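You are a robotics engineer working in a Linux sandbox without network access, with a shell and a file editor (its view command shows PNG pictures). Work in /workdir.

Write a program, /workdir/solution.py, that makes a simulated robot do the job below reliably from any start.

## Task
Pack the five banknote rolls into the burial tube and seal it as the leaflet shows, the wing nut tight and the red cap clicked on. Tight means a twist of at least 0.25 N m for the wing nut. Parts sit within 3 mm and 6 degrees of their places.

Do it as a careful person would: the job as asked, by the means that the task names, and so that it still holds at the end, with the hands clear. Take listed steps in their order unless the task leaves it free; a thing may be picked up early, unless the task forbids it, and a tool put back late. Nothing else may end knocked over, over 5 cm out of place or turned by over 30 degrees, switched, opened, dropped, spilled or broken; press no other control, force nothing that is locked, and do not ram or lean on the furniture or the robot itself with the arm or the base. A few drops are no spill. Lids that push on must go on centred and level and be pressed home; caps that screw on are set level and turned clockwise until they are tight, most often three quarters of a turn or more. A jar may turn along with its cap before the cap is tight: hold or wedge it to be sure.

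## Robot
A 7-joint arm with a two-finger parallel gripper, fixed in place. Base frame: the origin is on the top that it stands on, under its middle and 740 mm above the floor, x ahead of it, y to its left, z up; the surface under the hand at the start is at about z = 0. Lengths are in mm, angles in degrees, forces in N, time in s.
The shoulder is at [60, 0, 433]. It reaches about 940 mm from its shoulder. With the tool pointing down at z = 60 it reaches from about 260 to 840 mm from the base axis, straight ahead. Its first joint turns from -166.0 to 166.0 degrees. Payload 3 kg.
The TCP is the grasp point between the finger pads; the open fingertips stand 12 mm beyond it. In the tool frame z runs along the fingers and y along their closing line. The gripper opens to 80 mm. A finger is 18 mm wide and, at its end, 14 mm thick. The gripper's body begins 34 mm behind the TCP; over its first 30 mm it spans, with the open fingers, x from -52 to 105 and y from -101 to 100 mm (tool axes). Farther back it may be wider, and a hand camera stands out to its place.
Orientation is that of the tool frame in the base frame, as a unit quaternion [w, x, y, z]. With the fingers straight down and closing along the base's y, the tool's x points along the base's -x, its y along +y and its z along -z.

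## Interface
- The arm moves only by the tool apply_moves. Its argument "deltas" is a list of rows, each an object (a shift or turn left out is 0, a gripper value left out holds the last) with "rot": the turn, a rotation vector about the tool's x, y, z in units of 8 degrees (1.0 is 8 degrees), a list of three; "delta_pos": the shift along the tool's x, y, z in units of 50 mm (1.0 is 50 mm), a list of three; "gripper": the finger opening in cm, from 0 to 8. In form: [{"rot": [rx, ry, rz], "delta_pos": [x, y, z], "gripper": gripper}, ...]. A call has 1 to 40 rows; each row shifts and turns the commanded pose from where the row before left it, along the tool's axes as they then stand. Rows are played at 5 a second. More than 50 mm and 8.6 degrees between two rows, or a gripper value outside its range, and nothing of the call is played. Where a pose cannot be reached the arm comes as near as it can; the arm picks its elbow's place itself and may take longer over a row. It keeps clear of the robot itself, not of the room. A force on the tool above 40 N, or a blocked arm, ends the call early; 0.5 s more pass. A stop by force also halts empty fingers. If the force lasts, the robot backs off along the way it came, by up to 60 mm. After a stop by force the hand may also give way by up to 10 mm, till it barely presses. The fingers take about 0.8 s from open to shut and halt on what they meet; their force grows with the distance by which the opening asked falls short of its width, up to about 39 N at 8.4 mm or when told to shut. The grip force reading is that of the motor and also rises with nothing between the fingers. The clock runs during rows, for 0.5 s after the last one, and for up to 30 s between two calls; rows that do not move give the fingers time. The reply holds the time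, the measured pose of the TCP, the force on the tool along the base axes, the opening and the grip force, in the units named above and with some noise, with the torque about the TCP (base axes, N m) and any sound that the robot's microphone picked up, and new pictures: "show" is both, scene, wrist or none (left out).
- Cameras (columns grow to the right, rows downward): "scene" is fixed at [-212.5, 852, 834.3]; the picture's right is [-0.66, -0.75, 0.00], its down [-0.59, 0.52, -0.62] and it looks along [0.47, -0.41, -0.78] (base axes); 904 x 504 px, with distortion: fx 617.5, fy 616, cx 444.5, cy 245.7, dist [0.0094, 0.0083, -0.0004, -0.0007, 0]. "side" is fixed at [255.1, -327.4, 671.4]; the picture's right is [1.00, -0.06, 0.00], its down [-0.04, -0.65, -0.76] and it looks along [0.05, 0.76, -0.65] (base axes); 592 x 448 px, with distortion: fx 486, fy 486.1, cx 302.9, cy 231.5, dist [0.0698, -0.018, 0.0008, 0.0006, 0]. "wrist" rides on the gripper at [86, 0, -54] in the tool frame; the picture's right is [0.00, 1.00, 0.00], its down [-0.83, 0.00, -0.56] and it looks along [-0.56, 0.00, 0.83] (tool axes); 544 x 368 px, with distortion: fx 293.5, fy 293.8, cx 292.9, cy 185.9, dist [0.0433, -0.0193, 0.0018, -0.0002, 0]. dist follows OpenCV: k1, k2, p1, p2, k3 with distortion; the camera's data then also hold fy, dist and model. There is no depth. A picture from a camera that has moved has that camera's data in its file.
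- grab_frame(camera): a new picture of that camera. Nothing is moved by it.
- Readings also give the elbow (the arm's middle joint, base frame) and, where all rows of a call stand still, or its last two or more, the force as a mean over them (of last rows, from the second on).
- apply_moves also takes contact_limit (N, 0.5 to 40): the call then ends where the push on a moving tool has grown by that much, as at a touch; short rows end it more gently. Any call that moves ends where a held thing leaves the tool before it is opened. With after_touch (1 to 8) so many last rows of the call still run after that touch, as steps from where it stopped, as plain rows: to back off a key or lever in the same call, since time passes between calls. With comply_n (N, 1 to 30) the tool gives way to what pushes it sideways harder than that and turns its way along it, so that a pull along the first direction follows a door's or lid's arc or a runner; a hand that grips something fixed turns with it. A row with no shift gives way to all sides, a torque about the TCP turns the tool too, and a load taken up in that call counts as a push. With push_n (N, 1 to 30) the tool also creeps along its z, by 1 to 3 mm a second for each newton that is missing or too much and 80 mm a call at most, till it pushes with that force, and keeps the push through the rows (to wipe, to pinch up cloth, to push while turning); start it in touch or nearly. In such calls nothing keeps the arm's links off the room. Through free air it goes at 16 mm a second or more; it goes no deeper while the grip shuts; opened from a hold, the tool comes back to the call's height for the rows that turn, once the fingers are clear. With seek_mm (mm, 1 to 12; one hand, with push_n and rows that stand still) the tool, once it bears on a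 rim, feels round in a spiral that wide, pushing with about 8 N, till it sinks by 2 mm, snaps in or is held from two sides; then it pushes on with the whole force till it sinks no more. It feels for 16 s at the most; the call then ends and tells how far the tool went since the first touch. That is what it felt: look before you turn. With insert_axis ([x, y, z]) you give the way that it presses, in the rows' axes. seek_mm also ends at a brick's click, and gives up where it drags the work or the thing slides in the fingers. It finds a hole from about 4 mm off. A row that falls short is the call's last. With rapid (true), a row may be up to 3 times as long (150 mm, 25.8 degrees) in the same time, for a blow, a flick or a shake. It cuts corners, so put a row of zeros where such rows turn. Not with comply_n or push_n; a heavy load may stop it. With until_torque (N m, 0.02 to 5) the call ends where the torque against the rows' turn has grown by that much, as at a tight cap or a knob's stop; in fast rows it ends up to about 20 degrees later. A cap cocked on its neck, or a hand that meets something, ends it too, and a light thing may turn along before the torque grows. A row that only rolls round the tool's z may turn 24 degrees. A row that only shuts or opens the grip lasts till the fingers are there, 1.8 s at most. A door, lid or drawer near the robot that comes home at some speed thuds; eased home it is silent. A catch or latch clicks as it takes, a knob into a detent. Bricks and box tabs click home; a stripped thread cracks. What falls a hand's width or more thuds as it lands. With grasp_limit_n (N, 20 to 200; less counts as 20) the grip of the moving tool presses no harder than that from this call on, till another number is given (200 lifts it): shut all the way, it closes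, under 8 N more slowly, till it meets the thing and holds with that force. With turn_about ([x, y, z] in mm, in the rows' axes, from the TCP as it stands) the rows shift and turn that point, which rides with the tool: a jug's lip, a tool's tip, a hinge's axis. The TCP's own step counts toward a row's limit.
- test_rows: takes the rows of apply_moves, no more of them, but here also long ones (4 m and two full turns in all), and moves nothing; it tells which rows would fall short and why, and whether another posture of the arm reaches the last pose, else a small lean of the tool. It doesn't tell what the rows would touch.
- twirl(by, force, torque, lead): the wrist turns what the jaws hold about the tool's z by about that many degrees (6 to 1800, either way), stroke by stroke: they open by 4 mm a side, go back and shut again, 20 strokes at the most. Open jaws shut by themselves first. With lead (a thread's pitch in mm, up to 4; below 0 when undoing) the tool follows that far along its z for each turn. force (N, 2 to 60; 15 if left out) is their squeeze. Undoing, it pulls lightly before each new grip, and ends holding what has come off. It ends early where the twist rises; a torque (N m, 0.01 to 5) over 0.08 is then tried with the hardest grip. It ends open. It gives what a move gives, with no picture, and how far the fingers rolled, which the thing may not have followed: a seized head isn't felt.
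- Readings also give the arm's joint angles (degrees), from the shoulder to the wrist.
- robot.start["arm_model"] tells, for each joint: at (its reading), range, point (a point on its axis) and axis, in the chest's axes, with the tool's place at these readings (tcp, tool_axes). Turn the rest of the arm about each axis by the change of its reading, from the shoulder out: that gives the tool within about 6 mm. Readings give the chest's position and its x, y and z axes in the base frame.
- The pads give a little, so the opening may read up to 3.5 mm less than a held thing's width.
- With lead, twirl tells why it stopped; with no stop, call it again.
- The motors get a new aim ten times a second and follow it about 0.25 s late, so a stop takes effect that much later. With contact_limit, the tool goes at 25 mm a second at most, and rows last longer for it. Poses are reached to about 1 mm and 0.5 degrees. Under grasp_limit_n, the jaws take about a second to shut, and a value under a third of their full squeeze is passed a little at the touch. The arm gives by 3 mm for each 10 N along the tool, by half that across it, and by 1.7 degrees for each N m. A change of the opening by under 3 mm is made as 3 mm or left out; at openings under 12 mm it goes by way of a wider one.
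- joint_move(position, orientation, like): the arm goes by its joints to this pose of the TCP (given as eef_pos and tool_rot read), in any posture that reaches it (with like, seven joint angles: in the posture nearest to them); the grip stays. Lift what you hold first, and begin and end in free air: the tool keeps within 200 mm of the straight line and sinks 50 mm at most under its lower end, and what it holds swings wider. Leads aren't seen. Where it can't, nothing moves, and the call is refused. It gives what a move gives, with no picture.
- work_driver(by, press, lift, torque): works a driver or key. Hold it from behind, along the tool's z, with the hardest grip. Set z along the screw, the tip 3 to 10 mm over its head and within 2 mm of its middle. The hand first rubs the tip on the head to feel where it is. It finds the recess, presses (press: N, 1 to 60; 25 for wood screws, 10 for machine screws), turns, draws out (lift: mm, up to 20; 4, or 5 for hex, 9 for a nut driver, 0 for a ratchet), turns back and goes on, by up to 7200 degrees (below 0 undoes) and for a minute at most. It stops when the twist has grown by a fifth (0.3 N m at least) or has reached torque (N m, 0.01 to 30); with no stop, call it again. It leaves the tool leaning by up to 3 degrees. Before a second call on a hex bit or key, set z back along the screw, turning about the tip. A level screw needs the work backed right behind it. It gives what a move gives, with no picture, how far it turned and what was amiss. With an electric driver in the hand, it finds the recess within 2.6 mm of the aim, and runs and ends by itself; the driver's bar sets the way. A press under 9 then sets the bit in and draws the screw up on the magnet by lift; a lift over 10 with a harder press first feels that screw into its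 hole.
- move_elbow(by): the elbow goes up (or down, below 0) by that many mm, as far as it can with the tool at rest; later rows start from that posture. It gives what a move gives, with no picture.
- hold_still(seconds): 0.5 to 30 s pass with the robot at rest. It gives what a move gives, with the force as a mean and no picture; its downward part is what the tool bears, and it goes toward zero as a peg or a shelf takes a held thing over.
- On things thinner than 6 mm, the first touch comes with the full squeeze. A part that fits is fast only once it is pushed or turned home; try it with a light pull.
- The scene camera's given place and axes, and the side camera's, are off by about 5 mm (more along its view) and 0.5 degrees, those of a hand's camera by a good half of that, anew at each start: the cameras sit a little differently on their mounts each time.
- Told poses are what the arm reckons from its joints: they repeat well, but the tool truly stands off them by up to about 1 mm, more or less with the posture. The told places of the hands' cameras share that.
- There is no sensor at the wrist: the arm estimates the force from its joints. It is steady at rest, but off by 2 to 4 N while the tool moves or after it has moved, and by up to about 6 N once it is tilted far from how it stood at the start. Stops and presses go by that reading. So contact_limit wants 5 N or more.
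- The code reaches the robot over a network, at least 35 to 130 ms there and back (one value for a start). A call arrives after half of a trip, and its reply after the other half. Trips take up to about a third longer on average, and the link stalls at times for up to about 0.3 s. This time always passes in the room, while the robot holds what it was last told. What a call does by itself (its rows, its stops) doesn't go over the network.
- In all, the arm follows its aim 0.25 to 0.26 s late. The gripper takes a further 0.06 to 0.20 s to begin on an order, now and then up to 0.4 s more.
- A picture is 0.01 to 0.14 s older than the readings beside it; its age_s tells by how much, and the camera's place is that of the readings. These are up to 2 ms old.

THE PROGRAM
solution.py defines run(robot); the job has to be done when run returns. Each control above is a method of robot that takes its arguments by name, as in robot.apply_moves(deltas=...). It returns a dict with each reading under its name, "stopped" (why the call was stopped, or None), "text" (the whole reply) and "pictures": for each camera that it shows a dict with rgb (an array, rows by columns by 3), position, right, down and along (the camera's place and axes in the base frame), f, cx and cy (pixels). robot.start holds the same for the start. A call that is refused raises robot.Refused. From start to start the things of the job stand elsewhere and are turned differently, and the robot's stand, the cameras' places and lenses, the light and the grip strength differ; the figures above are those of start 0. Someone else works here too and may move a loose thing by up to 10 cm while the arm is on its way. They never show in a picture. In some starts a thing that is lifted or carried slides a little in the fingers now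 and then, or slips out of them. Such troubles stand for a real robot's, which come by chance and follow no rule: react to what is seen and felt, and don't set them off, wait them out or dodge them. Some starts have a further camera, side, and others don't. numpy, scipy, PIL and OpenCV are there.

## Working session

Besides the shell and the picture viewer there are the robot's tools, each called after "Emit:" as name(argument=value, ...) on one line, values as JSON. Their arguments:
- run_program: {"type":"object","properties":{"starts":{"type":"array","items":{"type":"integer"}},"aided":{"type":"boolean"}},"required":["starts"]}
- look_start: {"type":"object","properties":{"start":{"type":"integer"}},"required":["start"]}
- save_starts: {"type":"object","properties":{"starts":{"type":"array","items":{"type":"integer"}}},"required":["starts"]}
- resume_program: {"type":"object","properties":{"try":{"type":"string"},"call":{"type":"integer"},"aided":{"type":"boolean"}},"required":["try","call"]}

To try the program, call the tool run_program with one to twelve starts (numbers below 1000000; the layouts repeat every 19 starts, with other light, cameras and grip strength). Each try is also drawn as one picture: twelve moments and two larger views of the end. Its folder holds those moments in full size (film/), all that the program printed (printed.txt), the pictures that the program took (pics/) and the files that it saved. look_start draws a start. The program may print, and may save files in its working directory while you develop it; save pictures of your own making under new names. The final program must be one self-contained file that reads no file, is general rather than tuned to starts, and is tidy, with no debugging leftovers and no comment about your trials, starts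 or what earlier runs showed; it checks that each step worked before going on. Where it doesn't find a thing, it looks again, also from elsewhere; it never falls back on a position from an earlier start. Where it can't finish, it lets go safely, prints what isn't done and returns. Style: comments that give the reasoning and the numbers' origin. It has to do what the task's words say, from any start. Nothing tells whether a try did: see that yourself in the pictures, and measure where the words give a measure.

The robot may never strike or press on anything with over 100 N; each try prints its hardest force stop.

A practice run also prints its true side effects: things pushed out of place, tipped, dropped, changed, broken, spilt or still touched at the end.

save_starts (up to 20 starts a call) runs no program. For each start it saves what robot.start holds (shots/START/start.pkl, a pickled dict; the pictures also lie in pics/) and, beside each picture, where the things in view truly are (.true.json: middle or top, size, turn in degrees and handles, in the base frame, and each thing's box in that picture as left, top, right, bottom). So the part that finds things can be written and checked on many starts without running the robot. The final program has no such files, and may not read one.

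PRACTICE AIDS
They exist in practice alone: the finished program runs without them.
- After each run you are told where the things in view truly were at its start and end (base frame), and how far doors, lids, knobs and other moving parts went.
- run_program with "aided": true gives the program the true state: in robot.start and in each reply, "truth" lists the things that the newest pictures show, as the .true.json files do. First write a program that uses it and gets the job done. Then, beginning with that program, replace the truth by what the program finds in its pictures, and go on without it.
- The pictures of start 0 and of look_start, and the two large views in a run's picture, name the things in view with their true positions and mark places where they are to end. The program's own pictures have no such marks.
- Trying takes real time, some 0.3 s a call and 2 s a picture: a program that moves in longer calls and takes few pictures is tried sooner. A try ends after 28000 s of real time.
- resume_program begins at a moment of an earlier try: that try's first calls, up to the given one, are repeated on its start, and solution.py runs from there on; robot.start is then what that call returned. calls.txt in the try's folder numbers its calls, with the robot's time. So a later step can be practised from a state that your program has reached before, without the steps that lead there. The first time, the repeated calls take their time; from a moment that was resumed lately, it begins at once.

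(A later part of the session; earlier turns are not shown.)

```bash
cd /workdir; cat src/b_parts.py src/c_arm.py
```

```text
# ---------------------------------------------------------------------------------------------
# The kit. A part's origin is the middle of its underside, with z up as in the leaflet.

BORE = 4.3                                  # all that goes on the 8 mm rod has this hole
CUPS = [put(turn(Z * 72 * k), X * 35.1) for k in range(5)]
CUP_FLOOR, CUP_RIM = 4.0, 21.5
WING = [(9.0, 1.3), (22.8, 8.2), (24.7, 18.0), (20.3, 21.3), (8.0, 11.5)]

SHAPES = {shape.name: shape for shape in (
    Shape([Tube(58, 0, 6, bore=52.1)], 6, "ring"),
    Shape([Tube(27, 0, 14, bore=4.5)], 3, "puck", "blue"),
    Shape([Tube(50.5, 0, CUP_FLOOR, bore=BORE), Tube(8, CUP_FLOOR, 48, bore=BORE)]
          + [Tube(15.15, CUP_FLOOR, CUP_RIM, bore=12.65, at=c[:2]) for c in CUPS], 5, "carrier"),
    Shape([Tube(11.9, 0, 65, bore=1.55)], 2.5, "roll", "orange"),
    Shape([Tube(55.2, 0, 110, bore=52.1)], 6, "pipe"),
    Shape([Tube(51.5, 0, 10, bore=BORE), Tube(57.8, 10, 16, bore=BORE), Tube(20.5, 16, 31.5, bore=BORE)], 4, "lid"),
    Shape([Tube(15, 0, 9, bore=4.4)], 2, "washer"),
    Shape([Tube(9.5, 0, 13, bore=4.2, top=8.2), prism(WING, (-1.8, 1.8)),
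           prism([(-x, z) for x, z in WING], (-1.8, 1.8))], 1.8, "nut"),
    Shape([Tube(7.4, 0, 20.5, bore=4), Tube(7.4, 20.5, 23, top=4)], 1.5, "cap", "red"))}

# The foot: a square plate, the spigot that ring and pipe go round, and the rod.
PLATE, SPIGOT, ROD_TIP = 8.0, 24.0, 186.0
FOOT = Shape([box((-60, 60), (-60, 60), (0, PLATE)), Tube(51.5, PLATE, SPIGOT, top=49.3),
              Tube(4, SPIGOT, ROD_TIP)], 5)

# Where each part's underside ends, above the foot's: the heights of the parts under it.
SEATS = {"ring": PLATE, "puck": SPIGOT, "carrier": SPIGOT + 14, "pipe": PLATE + 6, "lid": 114.0,
         "washer": 146.0, "nut": 155.0, "cap": 171.0}

# The board's frame: the origin is on the table under its middle, x points to the leaflet, y along
# the board. Fixed on it are the foot's frame, two rails for the ring and five roll holders.
BOARD_TOP, BOARD_HALF = 8.0, np.array([150.0, 350.0])
FOOT_PLACE = np.array([30.0, 0.0, BOARD_TOP])
RAILS = [box((12, 128), (y - 3, y + 3), (BOARD_TOP, 14)) for y in (130, 190)]
HOLDERS = [Tube(17, BOARD_TOP, 16, bore=12.8, at=(x, 295)) for x in range(-110, 111, 55)]
BOARD = Shape([box((-150, 150), (-350, 350), (0, BOARD_TOP))], 10,
              lines=rectangle(144, 344, BOARD_TOP) + rectangle(68.6, 68.6, 16, 30)
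              + rectangle(60.8, 60.8, 16, 30))
FRAME = Shape([box((-38.6, 98.6), (-68.6, 68.6), (BOARD_TOP, 16))], 4,
              lines=rectangle(68.6, 68.6, 16, 30) + rectangle(60.8, 60.8, 16, 30))
FITTINGS = Shape(RAILS + HOLDERS, 6)

# The leaflet leans back at 60 degrees on a prop; the origin is under its lower edge.
CARD = [(0, -210, 5), (0, 210, 5), (148, 210, 266), (148, -210, 266)]
LEAFLET = Shape([prism([(-3, 0), (195, 0), (153, 266), (148, 266)], (-210, 210))], 10,
                lines=list(zip(CARD, CARD[1:] + CARD[:1])))
LEAFLET_PLACE = np.array([169.5, 0.0, 0.0])

# The table, and the two walls of the corner it stands in (the board's frame).
TABLE = Shape([box((-1500, 1500), (-1500, 1500), (-300, 0))], 500)
WALLS = Shape([box((365, 900), (-1500, 1500), (0, 1500)), box((-1500, 900), (620, 1200), (0, 1500))], 500)


# ---------------------------------------------------------------------------------------------
# The robot's body. Lengths and ranges are those of robot.start["arm_model"] with all joints at 0;
# the joints turn about z and y by turns.

SHOULDER = np.array([60.0, 0.0, 433.0])
LINKS = np.array([[0, 0, 0], [0, 0, 0], [0, 0, 316], [82.5, 0, 0], [-82.5, 0, 384], [0, 0, 0],
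                  [-88, 0, 207]], float)
RANGES = np.array([[-164, 164], [-99, 99], [-164, 164], [6, 174], [-164, 164], [-33, 179],
                   [-209, 119]], float)

# The stand: plate, column and camera mast. Then the arm's own foot.
STAND = Thing(Shape([box((-210, 153), (-130, 215), (66, 101)), Tube(95, 0, 70),
                     Tube(38, 100, 1500, at=(-160, 170))], 40), np.eye(4))
TRUNK = Thing(Shape([Tube(76, 100, 250, at=(60, 0)), box((-100, 60), (-95, 95), (100, 235)),
                     Tube(66, 250, 400, at=(60, 0))]), np.eye(4))

# Balls that cover the links: (joint, x, y, z, radius) in the frame behind that joint.
BALLS = np.array([
    (0, 0, -68, 0, 60), (0, 0, 0, 0, 62), (0, 0, 68, 0, 60), (0, 0, -35, -65, 60),
    (1, 0, 35, 65, 60), (1, 0, 0, 135, 60), (2, 0, 0, -110, 60), (2, 25, 20, -55, 60),
    (3, 0, 58, 0, 56), (3, 0, 0, 0, 58), (3, 0, -58, 0, 56), (3, -50, -25, 50, 60),
    (4, 0, 0, -275, 60), (4, 0, 10, -220, 60), (4, 0, 48, -175, 48), (4, 0, 75, -130, 42),
    (4, 0, 85, -90, 42), (4, 0, 85, -48, 46), (4, 0, 80, 0, 53), (4, 0, 35, 0, 55),
    (5, 0, -8, 0, 53), (5, -45, 0, 0, 52), (5, -88, 0, -40, 49), (5, -88, 0, -5, 49),
    (5, -88, 0, 35, 48), (6, 0, 0, -135, 49), (6, 16, -62, -124, 29), (6, -16, -62, -124, 29),
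    (6, 0, 62, -113, 16), (6, 0, 90, -113, 16),
    (6, 0, -72, -68, 42), (6, 0, 0, -68, 42), (6, 0, 72, -68, 42), (6, 92, 0, -66, 24),
    (6, -38, 0, -62, 26), (6, 0, 45, -10, 24), (6, 0, -45, -10, 24)], float)
UPPER_ARM, FOREARM, WRIST, HAND = slice(0, 8), slice(8, 17), slice(17, 30), slice(30, None)


def lattice(block, pitch):
    """Points all over a block of eight corners that are listed as by box()."""
    c = block.corners.reshape(2, 2, 2, 3)
    counts = [int(np.ceil(norm(np.diff(c, axis=k), axis=-1).max() / pitch)) + 1 for k in range(3)]
    weights = [np.c_[np.linspace(1, 0, n), np.linspace(0, 1, n)] for n in counts]
    outer = np.ones(counts, bool)
    outer[1:-1, 1:-1, 1:-1] = False
    return np.einsum("ia,jb,kc,abcd->ijkd", *weights, c)[outer]


def fingers(opening):
    """Tip, slanting shank and root of both fingers, in the tool frame."""
    pieces = [((-9, 9), [(0, 12), (0, -3.5), (14, 12), (14, -3.5)]),
              ((-10, 10), [(6, -3.5), (15, -24), (15.5, -3.5), (31, -24)]),
              ((-10.5, 10.5), [(12, -24), (12, -34), (31, -24), (31, -34)])]
    return [Block([(x, side * (opening / 2 + out), z) for x in xs for out, z in outline])
            for side in (1, -1) for xs, outline in pieces]


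# The palm, the box on its back, the camera and its stalk.
HAND_BODY = np.concatenate([lattice(block, 7.5) for block in (
    Block([(s * x, y, z) for s in (-1, 1) for y in (-101, 101) for x, z in ((19, -34), (27, -104))]),
    box((-52, -24), (-16, 16), (-82, -42)),
    prism([(73, -64), (99, -47), (86, -86), (112, -68)], (-14, 14)),
    prism([(24, -102), (24, -87), (84, -81), (78, -68)], (-6, 6)))])


@lru_cache(maxsize=None)
def finger_points(opening):
    return np.concatenate([lattice(block, 5.0) for block in fingers(opening)])


def hand_points(opening):
    return np.concatenate([HAND_BODY, finger_points(round(opening * 2) / 2)])


def frames(q):
    """The poses behind the seven joints, the last being the tool's; q may hold many postures."""
    q = np.asarray(q, float)
    out = np.zeros(q.shape + (4, 4))
    place, R = SHOULDER, np.eye(3)
    for i in range(7):
        place, R = place + R @ LINKS[i], R @ spin(1 if i % 2 else 2, q[..., i])
        out[..., i, :3, :3], out[..., i, :3, 3], out[..., i, 3, 3] = R, place, 1
    return out


def headroom(q):
    """Degrees left to each joint. The elbow's lower end is the straight arm, at 27 degrees."""
    low = np.maximum(RANGES[:, 0], [-999, -999, -999, 27, -999, -999, -999])
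    return np.minimum(q - low, RANGES[:, 1] - q)


def postures(T):
    """All postures that reach a tool pose, found in closed form for each angle of the last joint:
    that fixes the wrist's middle, whose distance gives the elbow, and so on inward."""
    q7 = np.arange(*RANGES[6], 1.5)
    F6 = T[:3, :3] @ spin(2, -q7)
    wrist = T[:3, 3] - F6 @ LINKS[6] - SHOULDER
    upper, lower = LINKS[2] + LINKS[3], LINKS[4]
    cosine = ((wrist ** 2).sum(1) - upper @ upper - lower @ lower) / (2 * norm(upper) * norm(lower))
    found = []
    with np.errstate(invalid="ignore"):
        q4 = np.degrees(np.arccos(cosine) + np.arccos(unit(upper) @ unit(lower)))
        in4, in6 = spin(1, -q4) @ upper + lower, np.einsum("nji,nj->ni", F6, wrist)
        roll = np.degrees(np.arcsin(-in6[:, 1] / in4[:, 0]))
        for q5 in (roll, wrap(180 - roll)):
            q6 = np.arctan2(in4[:, 0] * np.cos(np.radians(q5)), in4[:, 2]) - np.arctan2(in6[:, 0], in6[:, 2])
            q6 = wrap(np.degrees(q6) - RANGES[5].mean()) + RANGES[5].mean()
            F3 = F6 @ spin(1, -q6) @ spin(2, -q5) @ spin(1, -q4)
            for s in (1, -1):
                shoulder = np.degrees([np.arctan2(s * F3[:, 1, 2], s * F3[:, 0, 2]), s * np.arccos(F3[:, 2, 2]),
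                                       np.arctan2(s * F3[:, 2, 1], -s * F3[:, 2, 0])])
                found.append(np.c_[shoulder.T, q4, q5, q6, q7])
        found = np.concatenate(found)
        return found[(headroom(found) > 3).all(1)]


def follow(q, path):
    """The postures that rows along a path lead to: the arm takes the least joint motion."""
    trail = [q]
    scale = np.array([0.003] * 3 + [1.0] * 3)      # brings mm and radians to a like size
    for T in path:
        for _ in range(2):
            F = frames(q)
            axes = np.where((np.arange(7) % 2)[:, None], F[..., :3, 1], F[..., :3, 2])
            tool = F[:, 6]
            J = np.concatenate([np.cross(axes, tool[:, None, :3, 3] - F[..., :3, 3]), axes], -1) * scale
            error = np.c_[T[:3, 3] - tool[:, :3, 3], np.cross(tool[:, :3, :3], T[:3, :3], axis=-2).sum(-1) / 2]
            weights = np.linalg.solve(np.swapaxes(J, 1, 2) @ J + 1e-5 * np.eye(6), (error * scale)[..., None])
            q = q + np.degrees(J @ weights)[..., 0]
        trail.append(q)
    return np.stack(trail, 1)


def arm_gap(q, things):
    """The least gap of the arm's links to the things and to the robot itself."""
    F = frames(q)[..., BALLS[:, 0].astype(int), :, :]
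    P, r = np.einsum("...ij,...j->...i", F[..., :3, :3], BALLS[:, 1:4]) + F[..., :3, 3], BALLS[:, 4]
    links, outer = slice(4, HAND.start), slice(WRIST.start, None)
    least = np.minimum(gap(P[..., links, :], things, r[links]), gap(P[..., outer, :], [TRUNK], r[outer]))
    for a, b in ((UPPER_ARM, outer), (FOREARM, HAND)):
        apart = norm(P[..., a, None, :] - P[..., None, b, :], axis=-1) - r[a, None] - r[b]
        least = np.minimum(least, apart.min((-1, -2)))
    return least


def strain(q):
    """How awkward a posture is: joints near their ends, the elbow or wrist swung out."""
    return (0.25 * (np.clip(16 - headroom(q), 0, None) ** 2).sum(-1)
            + 0.25 * np.abs(q[..., 2]) + 0.15 * np.abs(q[..., 4]))


def journey(a, b):
    """The effort of a joint move, in degrees; the last joint alone does little harm."""
    return norm((b - a) * [1, 1, 1, 1, 0.8, 0.8, 0.5], axis=-1)


ARM_MARGIN = 10.0       # the balls are generous, so the true gap is wider


def best_posture(path, things, near):
    """The cost and the postures along a path of tool poses, or None where the arm can't make it.
    The path begins at its tightest pose; rows retrace it the same way in both directions."""
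    q = postures(path[0])
    if not len(q):
        return None
    q = q[np.argsort(strain(q) + 0.2 * journey(near, q))]
    _, first = np.unique((q / 14).round(), axis=0, return_index=True)
    steps = [T for A, B in zip(path, path[1:]) for T in between(A, B, 20, 10)]
    trails = follow(q[np.sort(first)[:40]], steps)
    arrives = norm(frames(trails[:, -1])[:, 6, :3, 3] - path[-1][:3, 3], axis=1) < 1
    trails = trails[arrives & (headroom(trails).min((1, 2)) > 3)]
    if not len(trails):
        return None
    clear = arm_gap(trails, things).min(1)
    cost = strain(trails).max(1) + 0.2 * journey(near, trails[:, -1]) + 2 * np.clip(25 - clear, 0, None)
    cost[clear < ARM_MARGIN] = np.inf
    best = cost.argmin()
    return (cost[best], trails[best]) if np.isfinite(cost[best]) else None


def route(start, goal, things, points):
    """Postures to pass so that joint moves from start to goal keep the arm and the points (the
    hand and its load, in the tool frame) clear: straight, or by way of one or two postures out of
    a cloud that lies above the straight way."""
    def room(q):
        tool = put(frames(q)[..., 6, :, :], points)
        return np.minimum(gap(tool, things + [TRUNK]), arm_gap(q, things) + 12)

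    margin = min(22.0, room(np.array([start, goal])).min() - 2)

    def free(a, b):
        way = np.linspace(a, b, int(np.abs(b - a).max() / 2.5) + 2)
        return all(room(part).min() >= margin for part in (way[::6], way))

    if free(start, goal):
        return [goal]
    cloud = np.concatenate([follow(q[None], between(T, raised(T, 280), 20, 10))[0, 2::3]
                            for q in np.linspace(start, goal, 5) for T in [frames(q)[6]]])
    random = np.random.default_rng(0)
    for spread in (0, 12, 25, 40):
        stops = np.repeat(cloud, 3, axis=0) + random.normal(0, spread, (3 * len(cloud), 7)) if spread else cloud
        stops = stops[(headroom(stops).min(1) > 4) & (room(stops) > margin)]
        firsts, lasts = ([i for i, q in enumerate(stops) if free(end, q)] for end in (start, goal))

        def length(pair):       # each stop costs time too
            a, b = stops[list(pair)]
            return journey(start, a) + journey(a, b) + journey(b, goal) + 25 * (pair[0] != pair[1])

        for i, j in sorted(itertools.product(firsts, lasts), key=length)[:60]:
            if i == j or free(stops[i], stops[j]):
                return [stops[i], goal] if i == j else [stops[i], stops[j], goal]
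    raise Trouble("no clear way for the arm")


def straight_legs(a, b):
    """A joint move in legs that joint_move takes as they are: it allows 200 mm of bulge and
    50 mm of sag."""
    P = frames(np.linspace(a, b, 15))[:, 6, :3, 3]
    bulge = norm(P - np.linspace(P[0], P[-1], 15), axis=1).max()
    if bulge < 150 and P[:, 2].min() > min(P[0, 2], P[-1, 2]) - 30:
        return [b]
    return straight_legs(a, (a + b) / 2) + straight_legs((a + b) / 2, b)


class Arm:
    """The robot's controls in the base frame. Rows count from the commanded pose, kept in aim."""

    def __init__(self, robot):
        self.robot = robot
        self.note(robot.start)
        self.aim = self.tool

    def note(self, reply):
        w, x, y, z = reply["tool_rot"]
        self.reply, self.width = reply, reply["width"]
        self.tool = pose(Rotation.from_quat([x, y, z, w]).as_matrix(), reply["eef_pos"])
        self.q, self.force = np.array(reply["joint angles"]), np.array(reply["force"])
        return reply

    def astray(self):
        """Poses are reached to 1 mm and 0.5 degrees; more means a load or a lost aim."""
        return norm(self.tool[:3, 3] - self.aim[:3, 3]) > 1.6 or norm(twist(self.tool, self.aim)) > 0.9

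    def move(self, *targets, speed=200.0, sweep=8.0, opening=None, rest=0, loaded=False, **options):
        """Straight lines through the targets at speed mm/s; a target may be a pair (pose, speed).
        Returns why the call was stopped, or None. Unless loaded, a lost aim is taken anew."""
        if not loaded and self.astray():
            self.aim = self.tool
        path = [self.aim]
        for target in targets:
            T, pace = target if isinstance(target, tuple) else (target, speed)
            path += between(path[-1], T, pace / 5, sweep)
        rows = [{"rot": (twist(A, B) / 8).tolist(), "delta_pos": (put(inv(A), B[:3, 3]) / 50).tolist()}
                for A, B in zip(path, path[1:])] + [{} for _ in range(rest)]
        if opening is not None:
            rows[0]["gripper"] = float(np.clip(opening, 0, 80)) / 10
        show = options.pop("show", None)
        for first in range(0, len(rows), 40):
            extra = {"show": show} if show and first + 40 >= len(rows) else {}
            reply = self.note(self.robot.apply_moves(deltas=rows[first:first + 40], **options, **extra))
            if reply["stopped"]:
                self.aim = self.tool
                return reply["stopped"]
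        self.aim = path[-1]
        return None

    def glide(self, *targets, **options):
        """A move through free air, which has to arrive."""
        stopped = self.move(*targets, **options)
        if stopped or norm(self.tool[:3, 3] - self.aim[:3, 3]) > 5:
            raise Trouble(f"the hand did not arrive ({stopped})")

    def grip(self, opening, **options):
        self.move(opening=opening, rest=1, loaded=True, **options)

    def travel(self, goal, things, points):
        """Go to a posture by the joints, round the things."""
        for stop in route(self.q, goal, things, points):
            for q in straight_legs(self.q, stop):
                T = frames(q)[6]
                x, y, z, w = Rotation.from_matrix(T[:3, :3]).as_quat().tolist()
                try:
                    reply = self.robot.joint_move(position=T[:3, 3].tolist(), orientation=[w, x, y, z], like=q.tolist())
                except self.robot.Refused as refusal:
                    raise Trouble(f"the arm refused a move ({refusal})") from None
                self.note(reply)
                self.aim = self.tool if reply["stopped"] else T
                if reply["stopped"]:
                    raise Trouble(f"the arm was stopped on its way ({reply['stopped']})")
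```

```bash
cd /workdir; cat src/d_eye.py src/e_find.py
```

```text
# ---------------------------------------------------------------------------------------------
# Pictures

def sample(image, uv, method=cv2.INTER_LINEAR):
    """An image's values at any array of pixel places."""
    flat = uv.reshape(-1, 2).astype(np.float32)
    rows = np.resize(flat, (len(flat) // 1024 + 1, 1024, 2))       # remap wants a 2-D map
    out = cv2.remap(image, rows, None, method, borderMode=cv2.BORDER_REPLICATE)
    return out.reshape((-1,) + image.shape[2:])[:len(flat)].reshape(uv.shape[:-1] + image.shape[2:])


def blur(image, sigma):
    return cv2.GaussianBlur(image, (0, 0), sigma)


class View:
    """A picture with its camera. T is the camera's pose: the told one, corrected by mount."""

    def __init__(self, picture, mount=np.eye(4)):
        u, _, v = np.linalg.svd(np.array([picture[k] for k in ("right", "down", "along")], float).T)
        self.told = pose(u @ v, picture["position"])
        self.T = self.told @ mount
        self.focal = np.array([picture["f"], picture.get("fy", picture["f"])])
        self.centre = np.array([picture["cx"], picture["cy"]])
        self.dist = np.array(picture.get("dist", np.zeros(5)), float)
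        self.rgb = np.asarray(picture["rgb"], np.float32)
        self.size = np.array(self.rgb.shape[1::-1])
        self.clear = np.pad(np.ones(self.size[::-1] - 6, np.uint8), 3)

    @property
    def eye(self):
        return self.T[:3, 3]

    def pixels(self, P):
        """Pixel places of points; those behind the camera land outside the picture."""
        C = (P - self.eye) @ self.T[:3, :3]
        depth = np.maximum(C[..., 2], 1e-3)
        x, y = C[..., 0] / depth, C[..., 1] / depth
        k1, k2, p1, p2, k3 = self.dist
        r = np.minimum(x * x + y * y, 1.6)      # beyond the corners the lens formula folds back
        g = 1 + r * (k1 + r * (k2 + r * k3)) + 2 * np.clip(p1 * y + p2 * x, -0.1, 0.1)
        return np.stack([x * g + p2 * r, y * g + p1 * r], -1) * self.focal + self.centre

    def sees(self, uv, mask=None):
        u, v = np.moveaxis(np.clip(uv + 0.5, 0, self.size - 1).astype(int), -1, 0)
        return (self.clear if mask is None else mask)[v, u] > 0

    def ground(self, uv, z):
        """Where the rays of pixels meet the level z; far away if they don't."""
        if not len(uv):
            return np.zeros((0, 3))
        flat = cv2.undistortPoints(((uv - self.centre) / self.focal).reshape(-1, 1, 2), np.eye(3), self.dist)[:, 0]
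        rays = np.c_[flat, np.ones(len(flat))] @ self.T[:3, :3].T
        return self.eye + rays * ((z - self.eye[2]) / np.minimum(rays[:, 2:], -1e-3))

    def without(self, bodies, margin):
        """The mask of clear pixels, less the outlines of these sets of points and a margin."""
        mask = self.clear.copy()
        for points in bodies:
            points = points[(points - self.eye) @ self.T[:3, 2] > 5]
            if len(points):
                hull = cv2.convexHull(self.pixels(points).clip(-3000, 3000).round().astype(np.int32))
                cv2.fillConvexPoly(mask, hull, 0)
                cv2.polylines(mask, [hull], True, 0, 2 * margin)
        return mask

    @cached_property
    def smooth(self):
        """The picture with its grain eased, scaled so that steps count alike in light and shade."""
        return blur(self.rgb, 0.7) / np.sqrt(blur(self.rgb.mean(2), 12) + 10)[..., None]

    @cached_property
    def slopes(self):
        """Each pixel's edge as a complex number: its strength, in units of the grain, and twice the
        angle of its normal, so that light-on-dark and dark-on-light are the same."""
        g = cv2.Sobel(self.smooth, -1, 1, 0) + 1j * cv2.Sobel(self.smooth, -1, 0, 1)
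        doubled = (g * g).sum(2)
        strength = np.sqrt(np.abs(doubled)) + 1e-6
        return doubled / strength / max(np.median(strength), 0.5)

    @cached_property
    def grain(self):
        return max(np.median(norm(self.smooth[:, 1:] - self.smooth[:, :-1], axis=2)), 0.1)

    def field(self, sigma):
        """The edges levelled to 0..1 against their neighbourhood and spread by sigma pixels."""
        strength = np.abs(self.slopes).astype(np.float32)
        level = self.slopes / (np.maximum(cv2.dilate(strength, np.ones((3, 3))), strength) + 3)
        return blur(np.dstack([level.real, level.imag]).astype(np.float32), sigma) * max(1, 0.9 * sigma)

    @cached_property
    def fields(self):
        return {"fine": self.field(0.4), "coarse": self.field(1.6)}

    @cached_property
    def edgels(self):
        """The pixels on the crests of edges, and the edges' directions there."""
        strength = np.abs(self.slopes).astype(np.float32)
        v, u = np.nonzero((strength > 4) & (self.clear > 0))
        uv, half = np.c_[u, v].astype(float), np.angle(self.slopes[v, u]) / 2
        normal = np.c_[np.cos(half), np.sin(half)]
        crest = strength[v, u] >= np.maximum(sample(strength, uv + normal), sample(strength, uv - normal))
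        return uv[crest], normal[crest] @ [[0, 1], [-1, 0]]

    @cached_property
    def tints(self):
        """Masks of the kit's colours, from log(red / green) and log(blue / green) after the
        picture's own greys are set to 0. The bounds lie halfway from grey to each colour."""
        log = np.log(blur(self.rgb, 0.9) + 4)
        a, b = log[..., 0] - log[..., 1], log[..., 2] - log[..., 1]
        grey = np.hypot(a + 0.05, b + 0.15) < 0.17      # the room's light is a little yellow
        if grey.mean() > 0.03:
            a, b = a - np.median(a[grey]), b - np.median(b[grey])
        lit = self.rgb.max(2) > 25
        red = (a > 0.5) & (b > -0.35 * a)
        masks = {"green": (blur(a, 1.2) < -0.13) & (b < 0), "blue": (a < -0.1) & (b > 0.18),
                 "orange": (a > 0.16) & (b < 0.03) & ~red, "red": red}
        return {name: (mask & lit).astype(np.float32) for name, mask in masks.items()}

    def likeness(self, P, T, grade):
        """How well the picture's edges run along model edges: about 0 by chance, up to 1."""
        uv = self.pixels(P)
        d = unit(self.pixels(P + T * 0.2) - uv)
        edge = sample(self.fields[grade], uv)
        seen = self.sees(uv)
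        return seen * (edge[..., 0] * (d[..., 1] ** 2 - d[..., 0] ** 2) - 2 * edge[..., 1] * d[..., 0] * d[..., 1]), seen

    def outline(self, thing, others):
        """The thing's edge points and tangents that this picture can show, and their share of all."""
        P, T = thing.shape.outline(put(inv(thing.T), self.eye))
        P, T = put(thing.T, P), T @ thing.T[:3, :3].T
        keep = self.sees(self.pixels(P))
        keep[keep] = ~hidden(P[keep], self.eye, others)
        return P[keep], T[keep], keep.mean()

    def sightings(self, thing, others, reach):
        """For the thing's edge points: the point, how many pixels its image moves across the edge
        for each mm along the base axes, and how far off (up to reach) the picture's edge is."""
        P, T, _ = self.outline(thing, others)
        uv, side = self.pixels(P), unit(np.cross(P - self.eye, T))
        along = unit(self.pixels(P + T * 0.1) - uv)
        across = along @ [[0, 1], [-1, 0]]
        gain = side * ((self.pixels(P + side * 0.1) - uv) * across).sum(1, keepdims=True) / 0.1
        s = np.arange(-reach - 1, reach + 1.01, 0.5)
        line = uv[:, None] + across[:, None] * s[:, None]
        profile = sum(sample(self.smooth, line + k * along[:, None], cv2.INTER_CUBIC) for k in (-1.3, 0, 1.3)) / 3
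        step = norm(profile[:, 2:] - profile[:, :-2], axis=2)
        before, here, after, s = step[:, :-2], step[:, 1:-1], step[:, 2:], s[2:-2]
        merit = here * (here >= before) * (here >= after) * np.exp(-0.85 * (s / reach) ** 2)
        best = np.arange(len(P)), merit.argmax(1)
        before, here, after = before[best], here[best], after[best]
        offset = s[best[1]] + 0.25 * (before - after) / np.minimum(before - 2 * here + after, -1e-6)
        found = (merit[best] > 0) & (here > 1.6 * self.grain)
        return P[found], gain[found], offset[found]


def motion(x, centre):
    """A small shift and turn (six numbers) about a centre."""
    return shift(x[:3]) @ about(centre, turn(x[3:]))


def levers(P, gain, centre):
    """Pixels of offset for each of the six numbers of a motion about the centre."""
    return np.c_[gain, np.radians(np.cross(P - centre, gain))]


def robust_step(J, offsets, reach, so_far):
    """The step that best explains the offsets, in units of each unknown's expected size. Stray
    edges are weighted down; errors of neighbouring points are alike, so each counts as 0.7 px."""
    step = np.zeros(J.shape[1])
    for _ in range(4):
        weights = 2 / (1 + ((offsets - J @ step) / (reach / 4)) ** 2)
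        step = np.linalg.solve(J.T @ (J * weights[:, None]) + np.eye(len(step)), J.T @ (weights * offsets) - so_far)
    return step


def correction(things, views, others, slack, reaches=(5, 3.5, 2.5, 2, 1.5), axes=np.eye(3)):
    """The motion that brings things, moved as one, onto their edges in the views. slack is how
    far the first of them may be off: three shifts and three turns, along the given axes."""
    basis, total, moved = np.kron(np.eye(2), axes) * slack, np.zeros(6), np.eye(4)
    for reach in reaches:
        now = [thing.moved(moved) for thing in things]
        P, gain, offsets = joined(view.sightings(thing, others + [t for t in now if t is not thing], reach)
                                  for view in views for thing in now)
        step = robust_step(levers(P, gain, now[0].middle) @ basis, offsets, reach, total)
        total += step
        moved = motion(basis @ step, now[0].middle) @ moved
    return moved


def fit(thing, *arguments, **options):
    return thing.moved(correction([thing], *arguments, **options))


def evidence(thing, views, others):
    """The mean likeness of the thing's visible edges, and how many whole sights that rests on."""
    total = sights = 0.0
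    for view in views:
        P, T, share = view.outline(thing, others)
        if len(P):
            total, sights = total + share * view.likeness(P, T, "fine")[0].mean(), sights + share
    return total / (sights + 0.1), sights


# ---------------------------------------------------------------------------------------------
# Finding things in pictures

def level_grid(xs, ys, z=0.0):
    return np.stack(np.broadcast_arrays(xs[None], ys[:, None], z), -1).astype(float)


def rough_board(views):
    """The board's pose to about a centimetre: the rectangle of its size that holds most of the
    green seen on the table, and has least green round it."""
    steps = np.arange(-1100, 1101, 8.0)
    grid = level_grid(steps, steps, BOARD_TOP)
    green = np.max([sample(v.tints["green"], uv) * v.sees(uv) for v in views for uv in [v.pixels(grid)]], axis=0)
    green[norm(grid, axis=2) > 1050] = 0
    window, found = level_grid(*[np.arange(-400, 401, 8.0)] * 2), []
    for yaw in range(-90, 90, 3):
        outside = (np.abs((window @ spin(2, yaw))[..., :2]) - BOARD_HALF + 6).max(2)
        kernel = np.clip(-outside / 8, -1, 1) * (outside < 40)
        kernel += 0.3 * np.clip(-outside / 150, 0, 1)       # of equals, take the centred one
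        fitness = cv2.filter2D(green, -1, kernel, borderType=cv2.BORDER_CONSTANT)
        found.append((fitness.max(), yaw, grid.reshape(-1, 3)[fitness.argmax()] * [1, 1, 0]))
    fitness, yaw, place = max(found, key=lambda f: f[0])
    if fitness < 250:       # under a tenth of the board
        return None
    outward = spin(2, yaw)[:, 0] @ (place - SHOULDER) > 0
    return pose(spin(2, yaw if outward else yaw + 180), place)


def best_motion(thing, motions, views, others, grade="coarse"):
    """Of many small motions, the one that lays the thing's outline best on the views' edges (and
    its body on its colour). Returns the merit and the moved thing."""
    merit = np.zeros(len(motions))
    for view in views:
        P, T, share = view.outline(thing, others)
        if len(P):
            every = max(1, len(P) // 70)
            P, T = put(motions, P[::every]), T[::every] @ np.swapaxes(motions[:, :3, :3], 1, 2)
            merit += share * view.likeness(P, T, grade)[0].mean(1)
            if thing.shape.tint:
                uv = view.pixels(0.8 * P + 0.2 * put(motions, thing.middle[None]))
                merit += share * sample(view.tints[thing.shape.tint], uv).mean(1)
    return merit.max(), thing.moved(motions[merit.argmax()])


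def slides(T, xs, ys, yaws=(0,)):
    """Motions in the plane of pose T."""
    return T @ np.array([pose(spin(2, a), (x, y, 0)) for a in yaws for x in xs for y in ys]) @ inv(T)


def shakes(centre, slack, axes=np.eye(3)):
    """Motions about a centre that fill a cloud of the given size; the first is none at all."""
    x = np.random.default_rng(1).normal(size=(400, 6)) * slack * np.linspace(0, 1, 400)[:, None] ** 0.3
    x, motions = x @ np.kron(np.eye(2), axes).T, np.tile(np.eye(4), (len(x), 1, 1))
    motions[:, :3, :3], motions[:, :3, 3] = Rotation.from_rotvec(x[:, 3:], degrees=True).as_matrix(), x[:, :3]
    return about(centre, motions)


def calibrate(views, board, others):
    """The true mount of the hand camera and the pose of the board, fitted together to the board's
    fixed edges in views from different sides. Returns both and the edges' median miss in pixels."""
    # What is told is off by about 3 mm and 0.3 degrees for the camera, and the arm adds its own
    # error of under a millimetre to each view. The board lies flat on the table.
    slack = np.r_[[3, 3, 3, 0.4, 0.4, 0.4], [20, 20, 0.5, 0.05, 0.05, 3], [0.3, 0.3, 0.3, 0.03, 0.03, 0.03] * len(views)]
    total = np.zeros(len(slack))
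    for reach in (7, 5, 4, 3, 2.5, 2, 1.5, 1.5):
        x = (total * slack).reshape(-1, 6)
        mount, place = motion(x[0], 0 * Z), motion(x[1], board[:3, 3]) @ board
        marks = [Thing(BOARD, place), Thing(FITTINGS, place), Thing(FOOT, place @ shift(FOOT_PLACE))]
        rows = []
        for k, view in enumerate(views):
            view.T = view.told @ mount @ motion(x[2 + k], 0 * Z)
            P, gain, offsets = joined(view.sightings(m, others + [o for o in marks if o is not m], reach) for m in marks)
            J = np.zeros((len(P), len(slack) // 6, 6))
            J[:, 0] = J[:, 2 + k] = -levers(P, gain, view.eye) @ np.kron(np.eye(2), view.T[:3, :3])
            J[:, 1] = levers(P, gain, place[:3, 3])
            rows.append((J.reshape(len(P), -1) * slack, offsets))
        J, offsets = joined(rows)
        total += robust_step(J, offsets, reach, total)
    for view in views:
        view.T = view.told @ mount
    return mount, place, np.median(np.abs(offsets))


def tipped(tilt, toward=90):
    """The turn that tips z by so many degrees toward a heading."""
    return spin(2, toward) @ spin(1, tilt) @ spin(2, -toward)


def turned(attitudes, step, period=360):
    return [spin(2, yaw) @ R for R in attitudes for yaw in range(0, period, step)]


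# The ways each part can rest: flat, propped on the board's edge (up to about 30 degrees), on its
# side, and for the nut also on its wing tips and the rim of its hub.
UPRIGHT = [np.eye(3)]
ATTITUDES = {"carrier": turned(UPRIGHT, 8, 72), "roll": UPRIGHT + turned([tipped(90)], 10, 180),
             "washer": UPRIGHT + turned([tipped(25)], 45), "cap": UPRIGHT + turned([tipped(90)], 15),
             "nut": turned(UPRIGHT + [tipped(27, toward) for toward in range(0, 360, 45)], 12, 180)
             + turned([tipped(90), tipped(126)], 12)}

# Circles (height, radius) on the tops of the grey parts.
CIRCLES = {"ring": [(6, 58), (6, 52)], "pipe": [(110, 55), (110, 52)], "lid": [(16, 58), (31.5, 20.5)],
           "carrier": [(4, 50.5), (48, 8)], "washer": [(9, 15), (9, 4.4)]}


class Region:
    """The part of the table that a search covers, in cells of 2 mm: a rectangle round pose T."""
    CELL = 2.0

    def __init__(self, T, half_x, half_y):
        self.T, self.half = T, np.array([half_x, half_y])
        self.grid = put(T, level_grid(*(np.arange(-h, h, self.CELL) for h in self.half)))

    def count(self, P, weights, spread):
        """The weights summed near each cell."""
        cells = ((put(inv(self.T), P)[:, :2] + self.half) / self.CELL).round().astype(int)
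        inside = ((cells >= 0) & (cells < self.grid.shape[1::-1])).all(1)
        sums = np.zeros(self.grid.shape[:2])
        np.add.at(sums, (cells[inside, 1], cells[inside, 0]), weights[inside])
        return blur(sums, spread / self.CELL)

    def peaks(self, merit, count):
        top = (merit == cv2.dilate(merit, np.ones((9, 9)))) & (merit > max(0.15 * merit.max(), 1e-6))
        return self.grid[top][np.argsort(-merit[top])[:count]]


def clues(shape, views, masks, region, levels):
    """Places worth a closer search: patches of the part's colour, middles of its circles, or for
    the nut, spots where edges of many directions meet. masks leave out what is known already."""
    if shape.tint:
        places = []
        for height, spread in ((12, 14), (55, 8)) if shape.name == "roll" else ((8, shape.radius / 2),):
            colour = sights = 0.5
            for view, mask in zip(views, masks):
                uv = view.pixels(region.grid + Z * (height + np.mean(levels)))
                seen = view.sees(uv, mask)
                colour, sights = colour + seen * sample(view.tints[shape.tint], uv), sights + seen
            merit = blur((colour - 0.5) / sights, spread / region.CELL)
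            places += list(region.peaks(merit * (merit > 0.1), 5))
        return places
    merits = []
    for level in levels:
        merit = 0
        for (view, mask), (height, radius) in itertools.product(zip(views, masks), CIRCLES.get(shape.name, [(10, 0)])):
            uv, along = (a[view.sees(view.edgels[0], mask)] for a in view.edgels)
            P = view.ground(uv, level + height)
            step = view.ground(uv + along, level + height) - P
            length, out = np.minimum(norm(step, axis=1), 3), np.cross(Z, unit(step))
            if radius:
                merit += sum(region.count(P + side * radius * out, length / radius ** 0.5, 2.5) for side in (1, -1))
            else:
                doubled = (out[:, 0] + 1j * out[:, 1]) ** 2
                merit += region.count(P, length, 7) - np.hypot(*(region.count(P, length * part, 7)
                                                                 for part in (doubled.real, doubled.imag)))
        merits.append(merit)
    return list(region.peaks(np.max(merits, axis=0), 6))


def colouring(thing, views, others):
    """The share of the thing's body that shows its colour."""
    inside = thing.middle + 0.7 * (thing.skin - thing.middle)
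    shown = [sample(view.tints[thing.shape.tint], uv)[view.sees(uv) & ~hidden(inside, view.eye, others, 1.5)]
             for view in views for uv in [view.pixels(inside)]]
    return sum(s.sum() for s in shown) / (sum(len(s) for s in shown) + 1)


def merit_of(thing, views, others):
    """How surely the views show the thing there: its edges, and its colour if it has one."""
    return evidence(thing, views, others)[0] * (colouring(thing, views, others) ** 2 if thing.shape.tint else 1)


def pose_near(shape, place, level, views, others):
    """The best fit of a shape that rests at about this place, whichever way up, and its merit."""
    steps = np.arange(-12, 13, 3) if shape.name in ("roll", "nut") else np.arange(-6, 7, 2)
    motions, matches, fits = slides(np.eye(4), steps, steps), [], []
    views = [view for view in views if view.sees(view.pixels(place + Z * level))] or views
    for R in ATTITUDES.get(shape.name, UPRIGHT):
        T = pose(R, (place - R @ shape.middle) * [1, 1, 0] + Z * (level - (shape.skin @ R[2]).min()))
        matches.append(best_motion(Thing(shape, T), motions, views, others))
    for _, thing in sorted(matches, key=lambda m: -m[0])[:6 if shape.name == "nut" else 3]:
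        if shape.radius < 30:       # edges of small parts lie close together and would mislead the fit
            for size in (1.5, 1, 0.5):
                thing = best_motion(thing, shakes(thing.middle, size * np.array([1, 1, 1, 4, 4, 4])), views, others, "fine")[1]
            fits.append(fit(thing, views, others, [3, 3, 3, 8, 8, 8], (1.5, 1.5)))
        else:
            fits.append(fit(thing, views, others, [6, 6, 3, 4, 4, 15], (5, 3.5, 2.5, 1.5)))
    return max(((merit_of(thing, views, others), thing) for thing in fits), key=lambda f: f[0])
```

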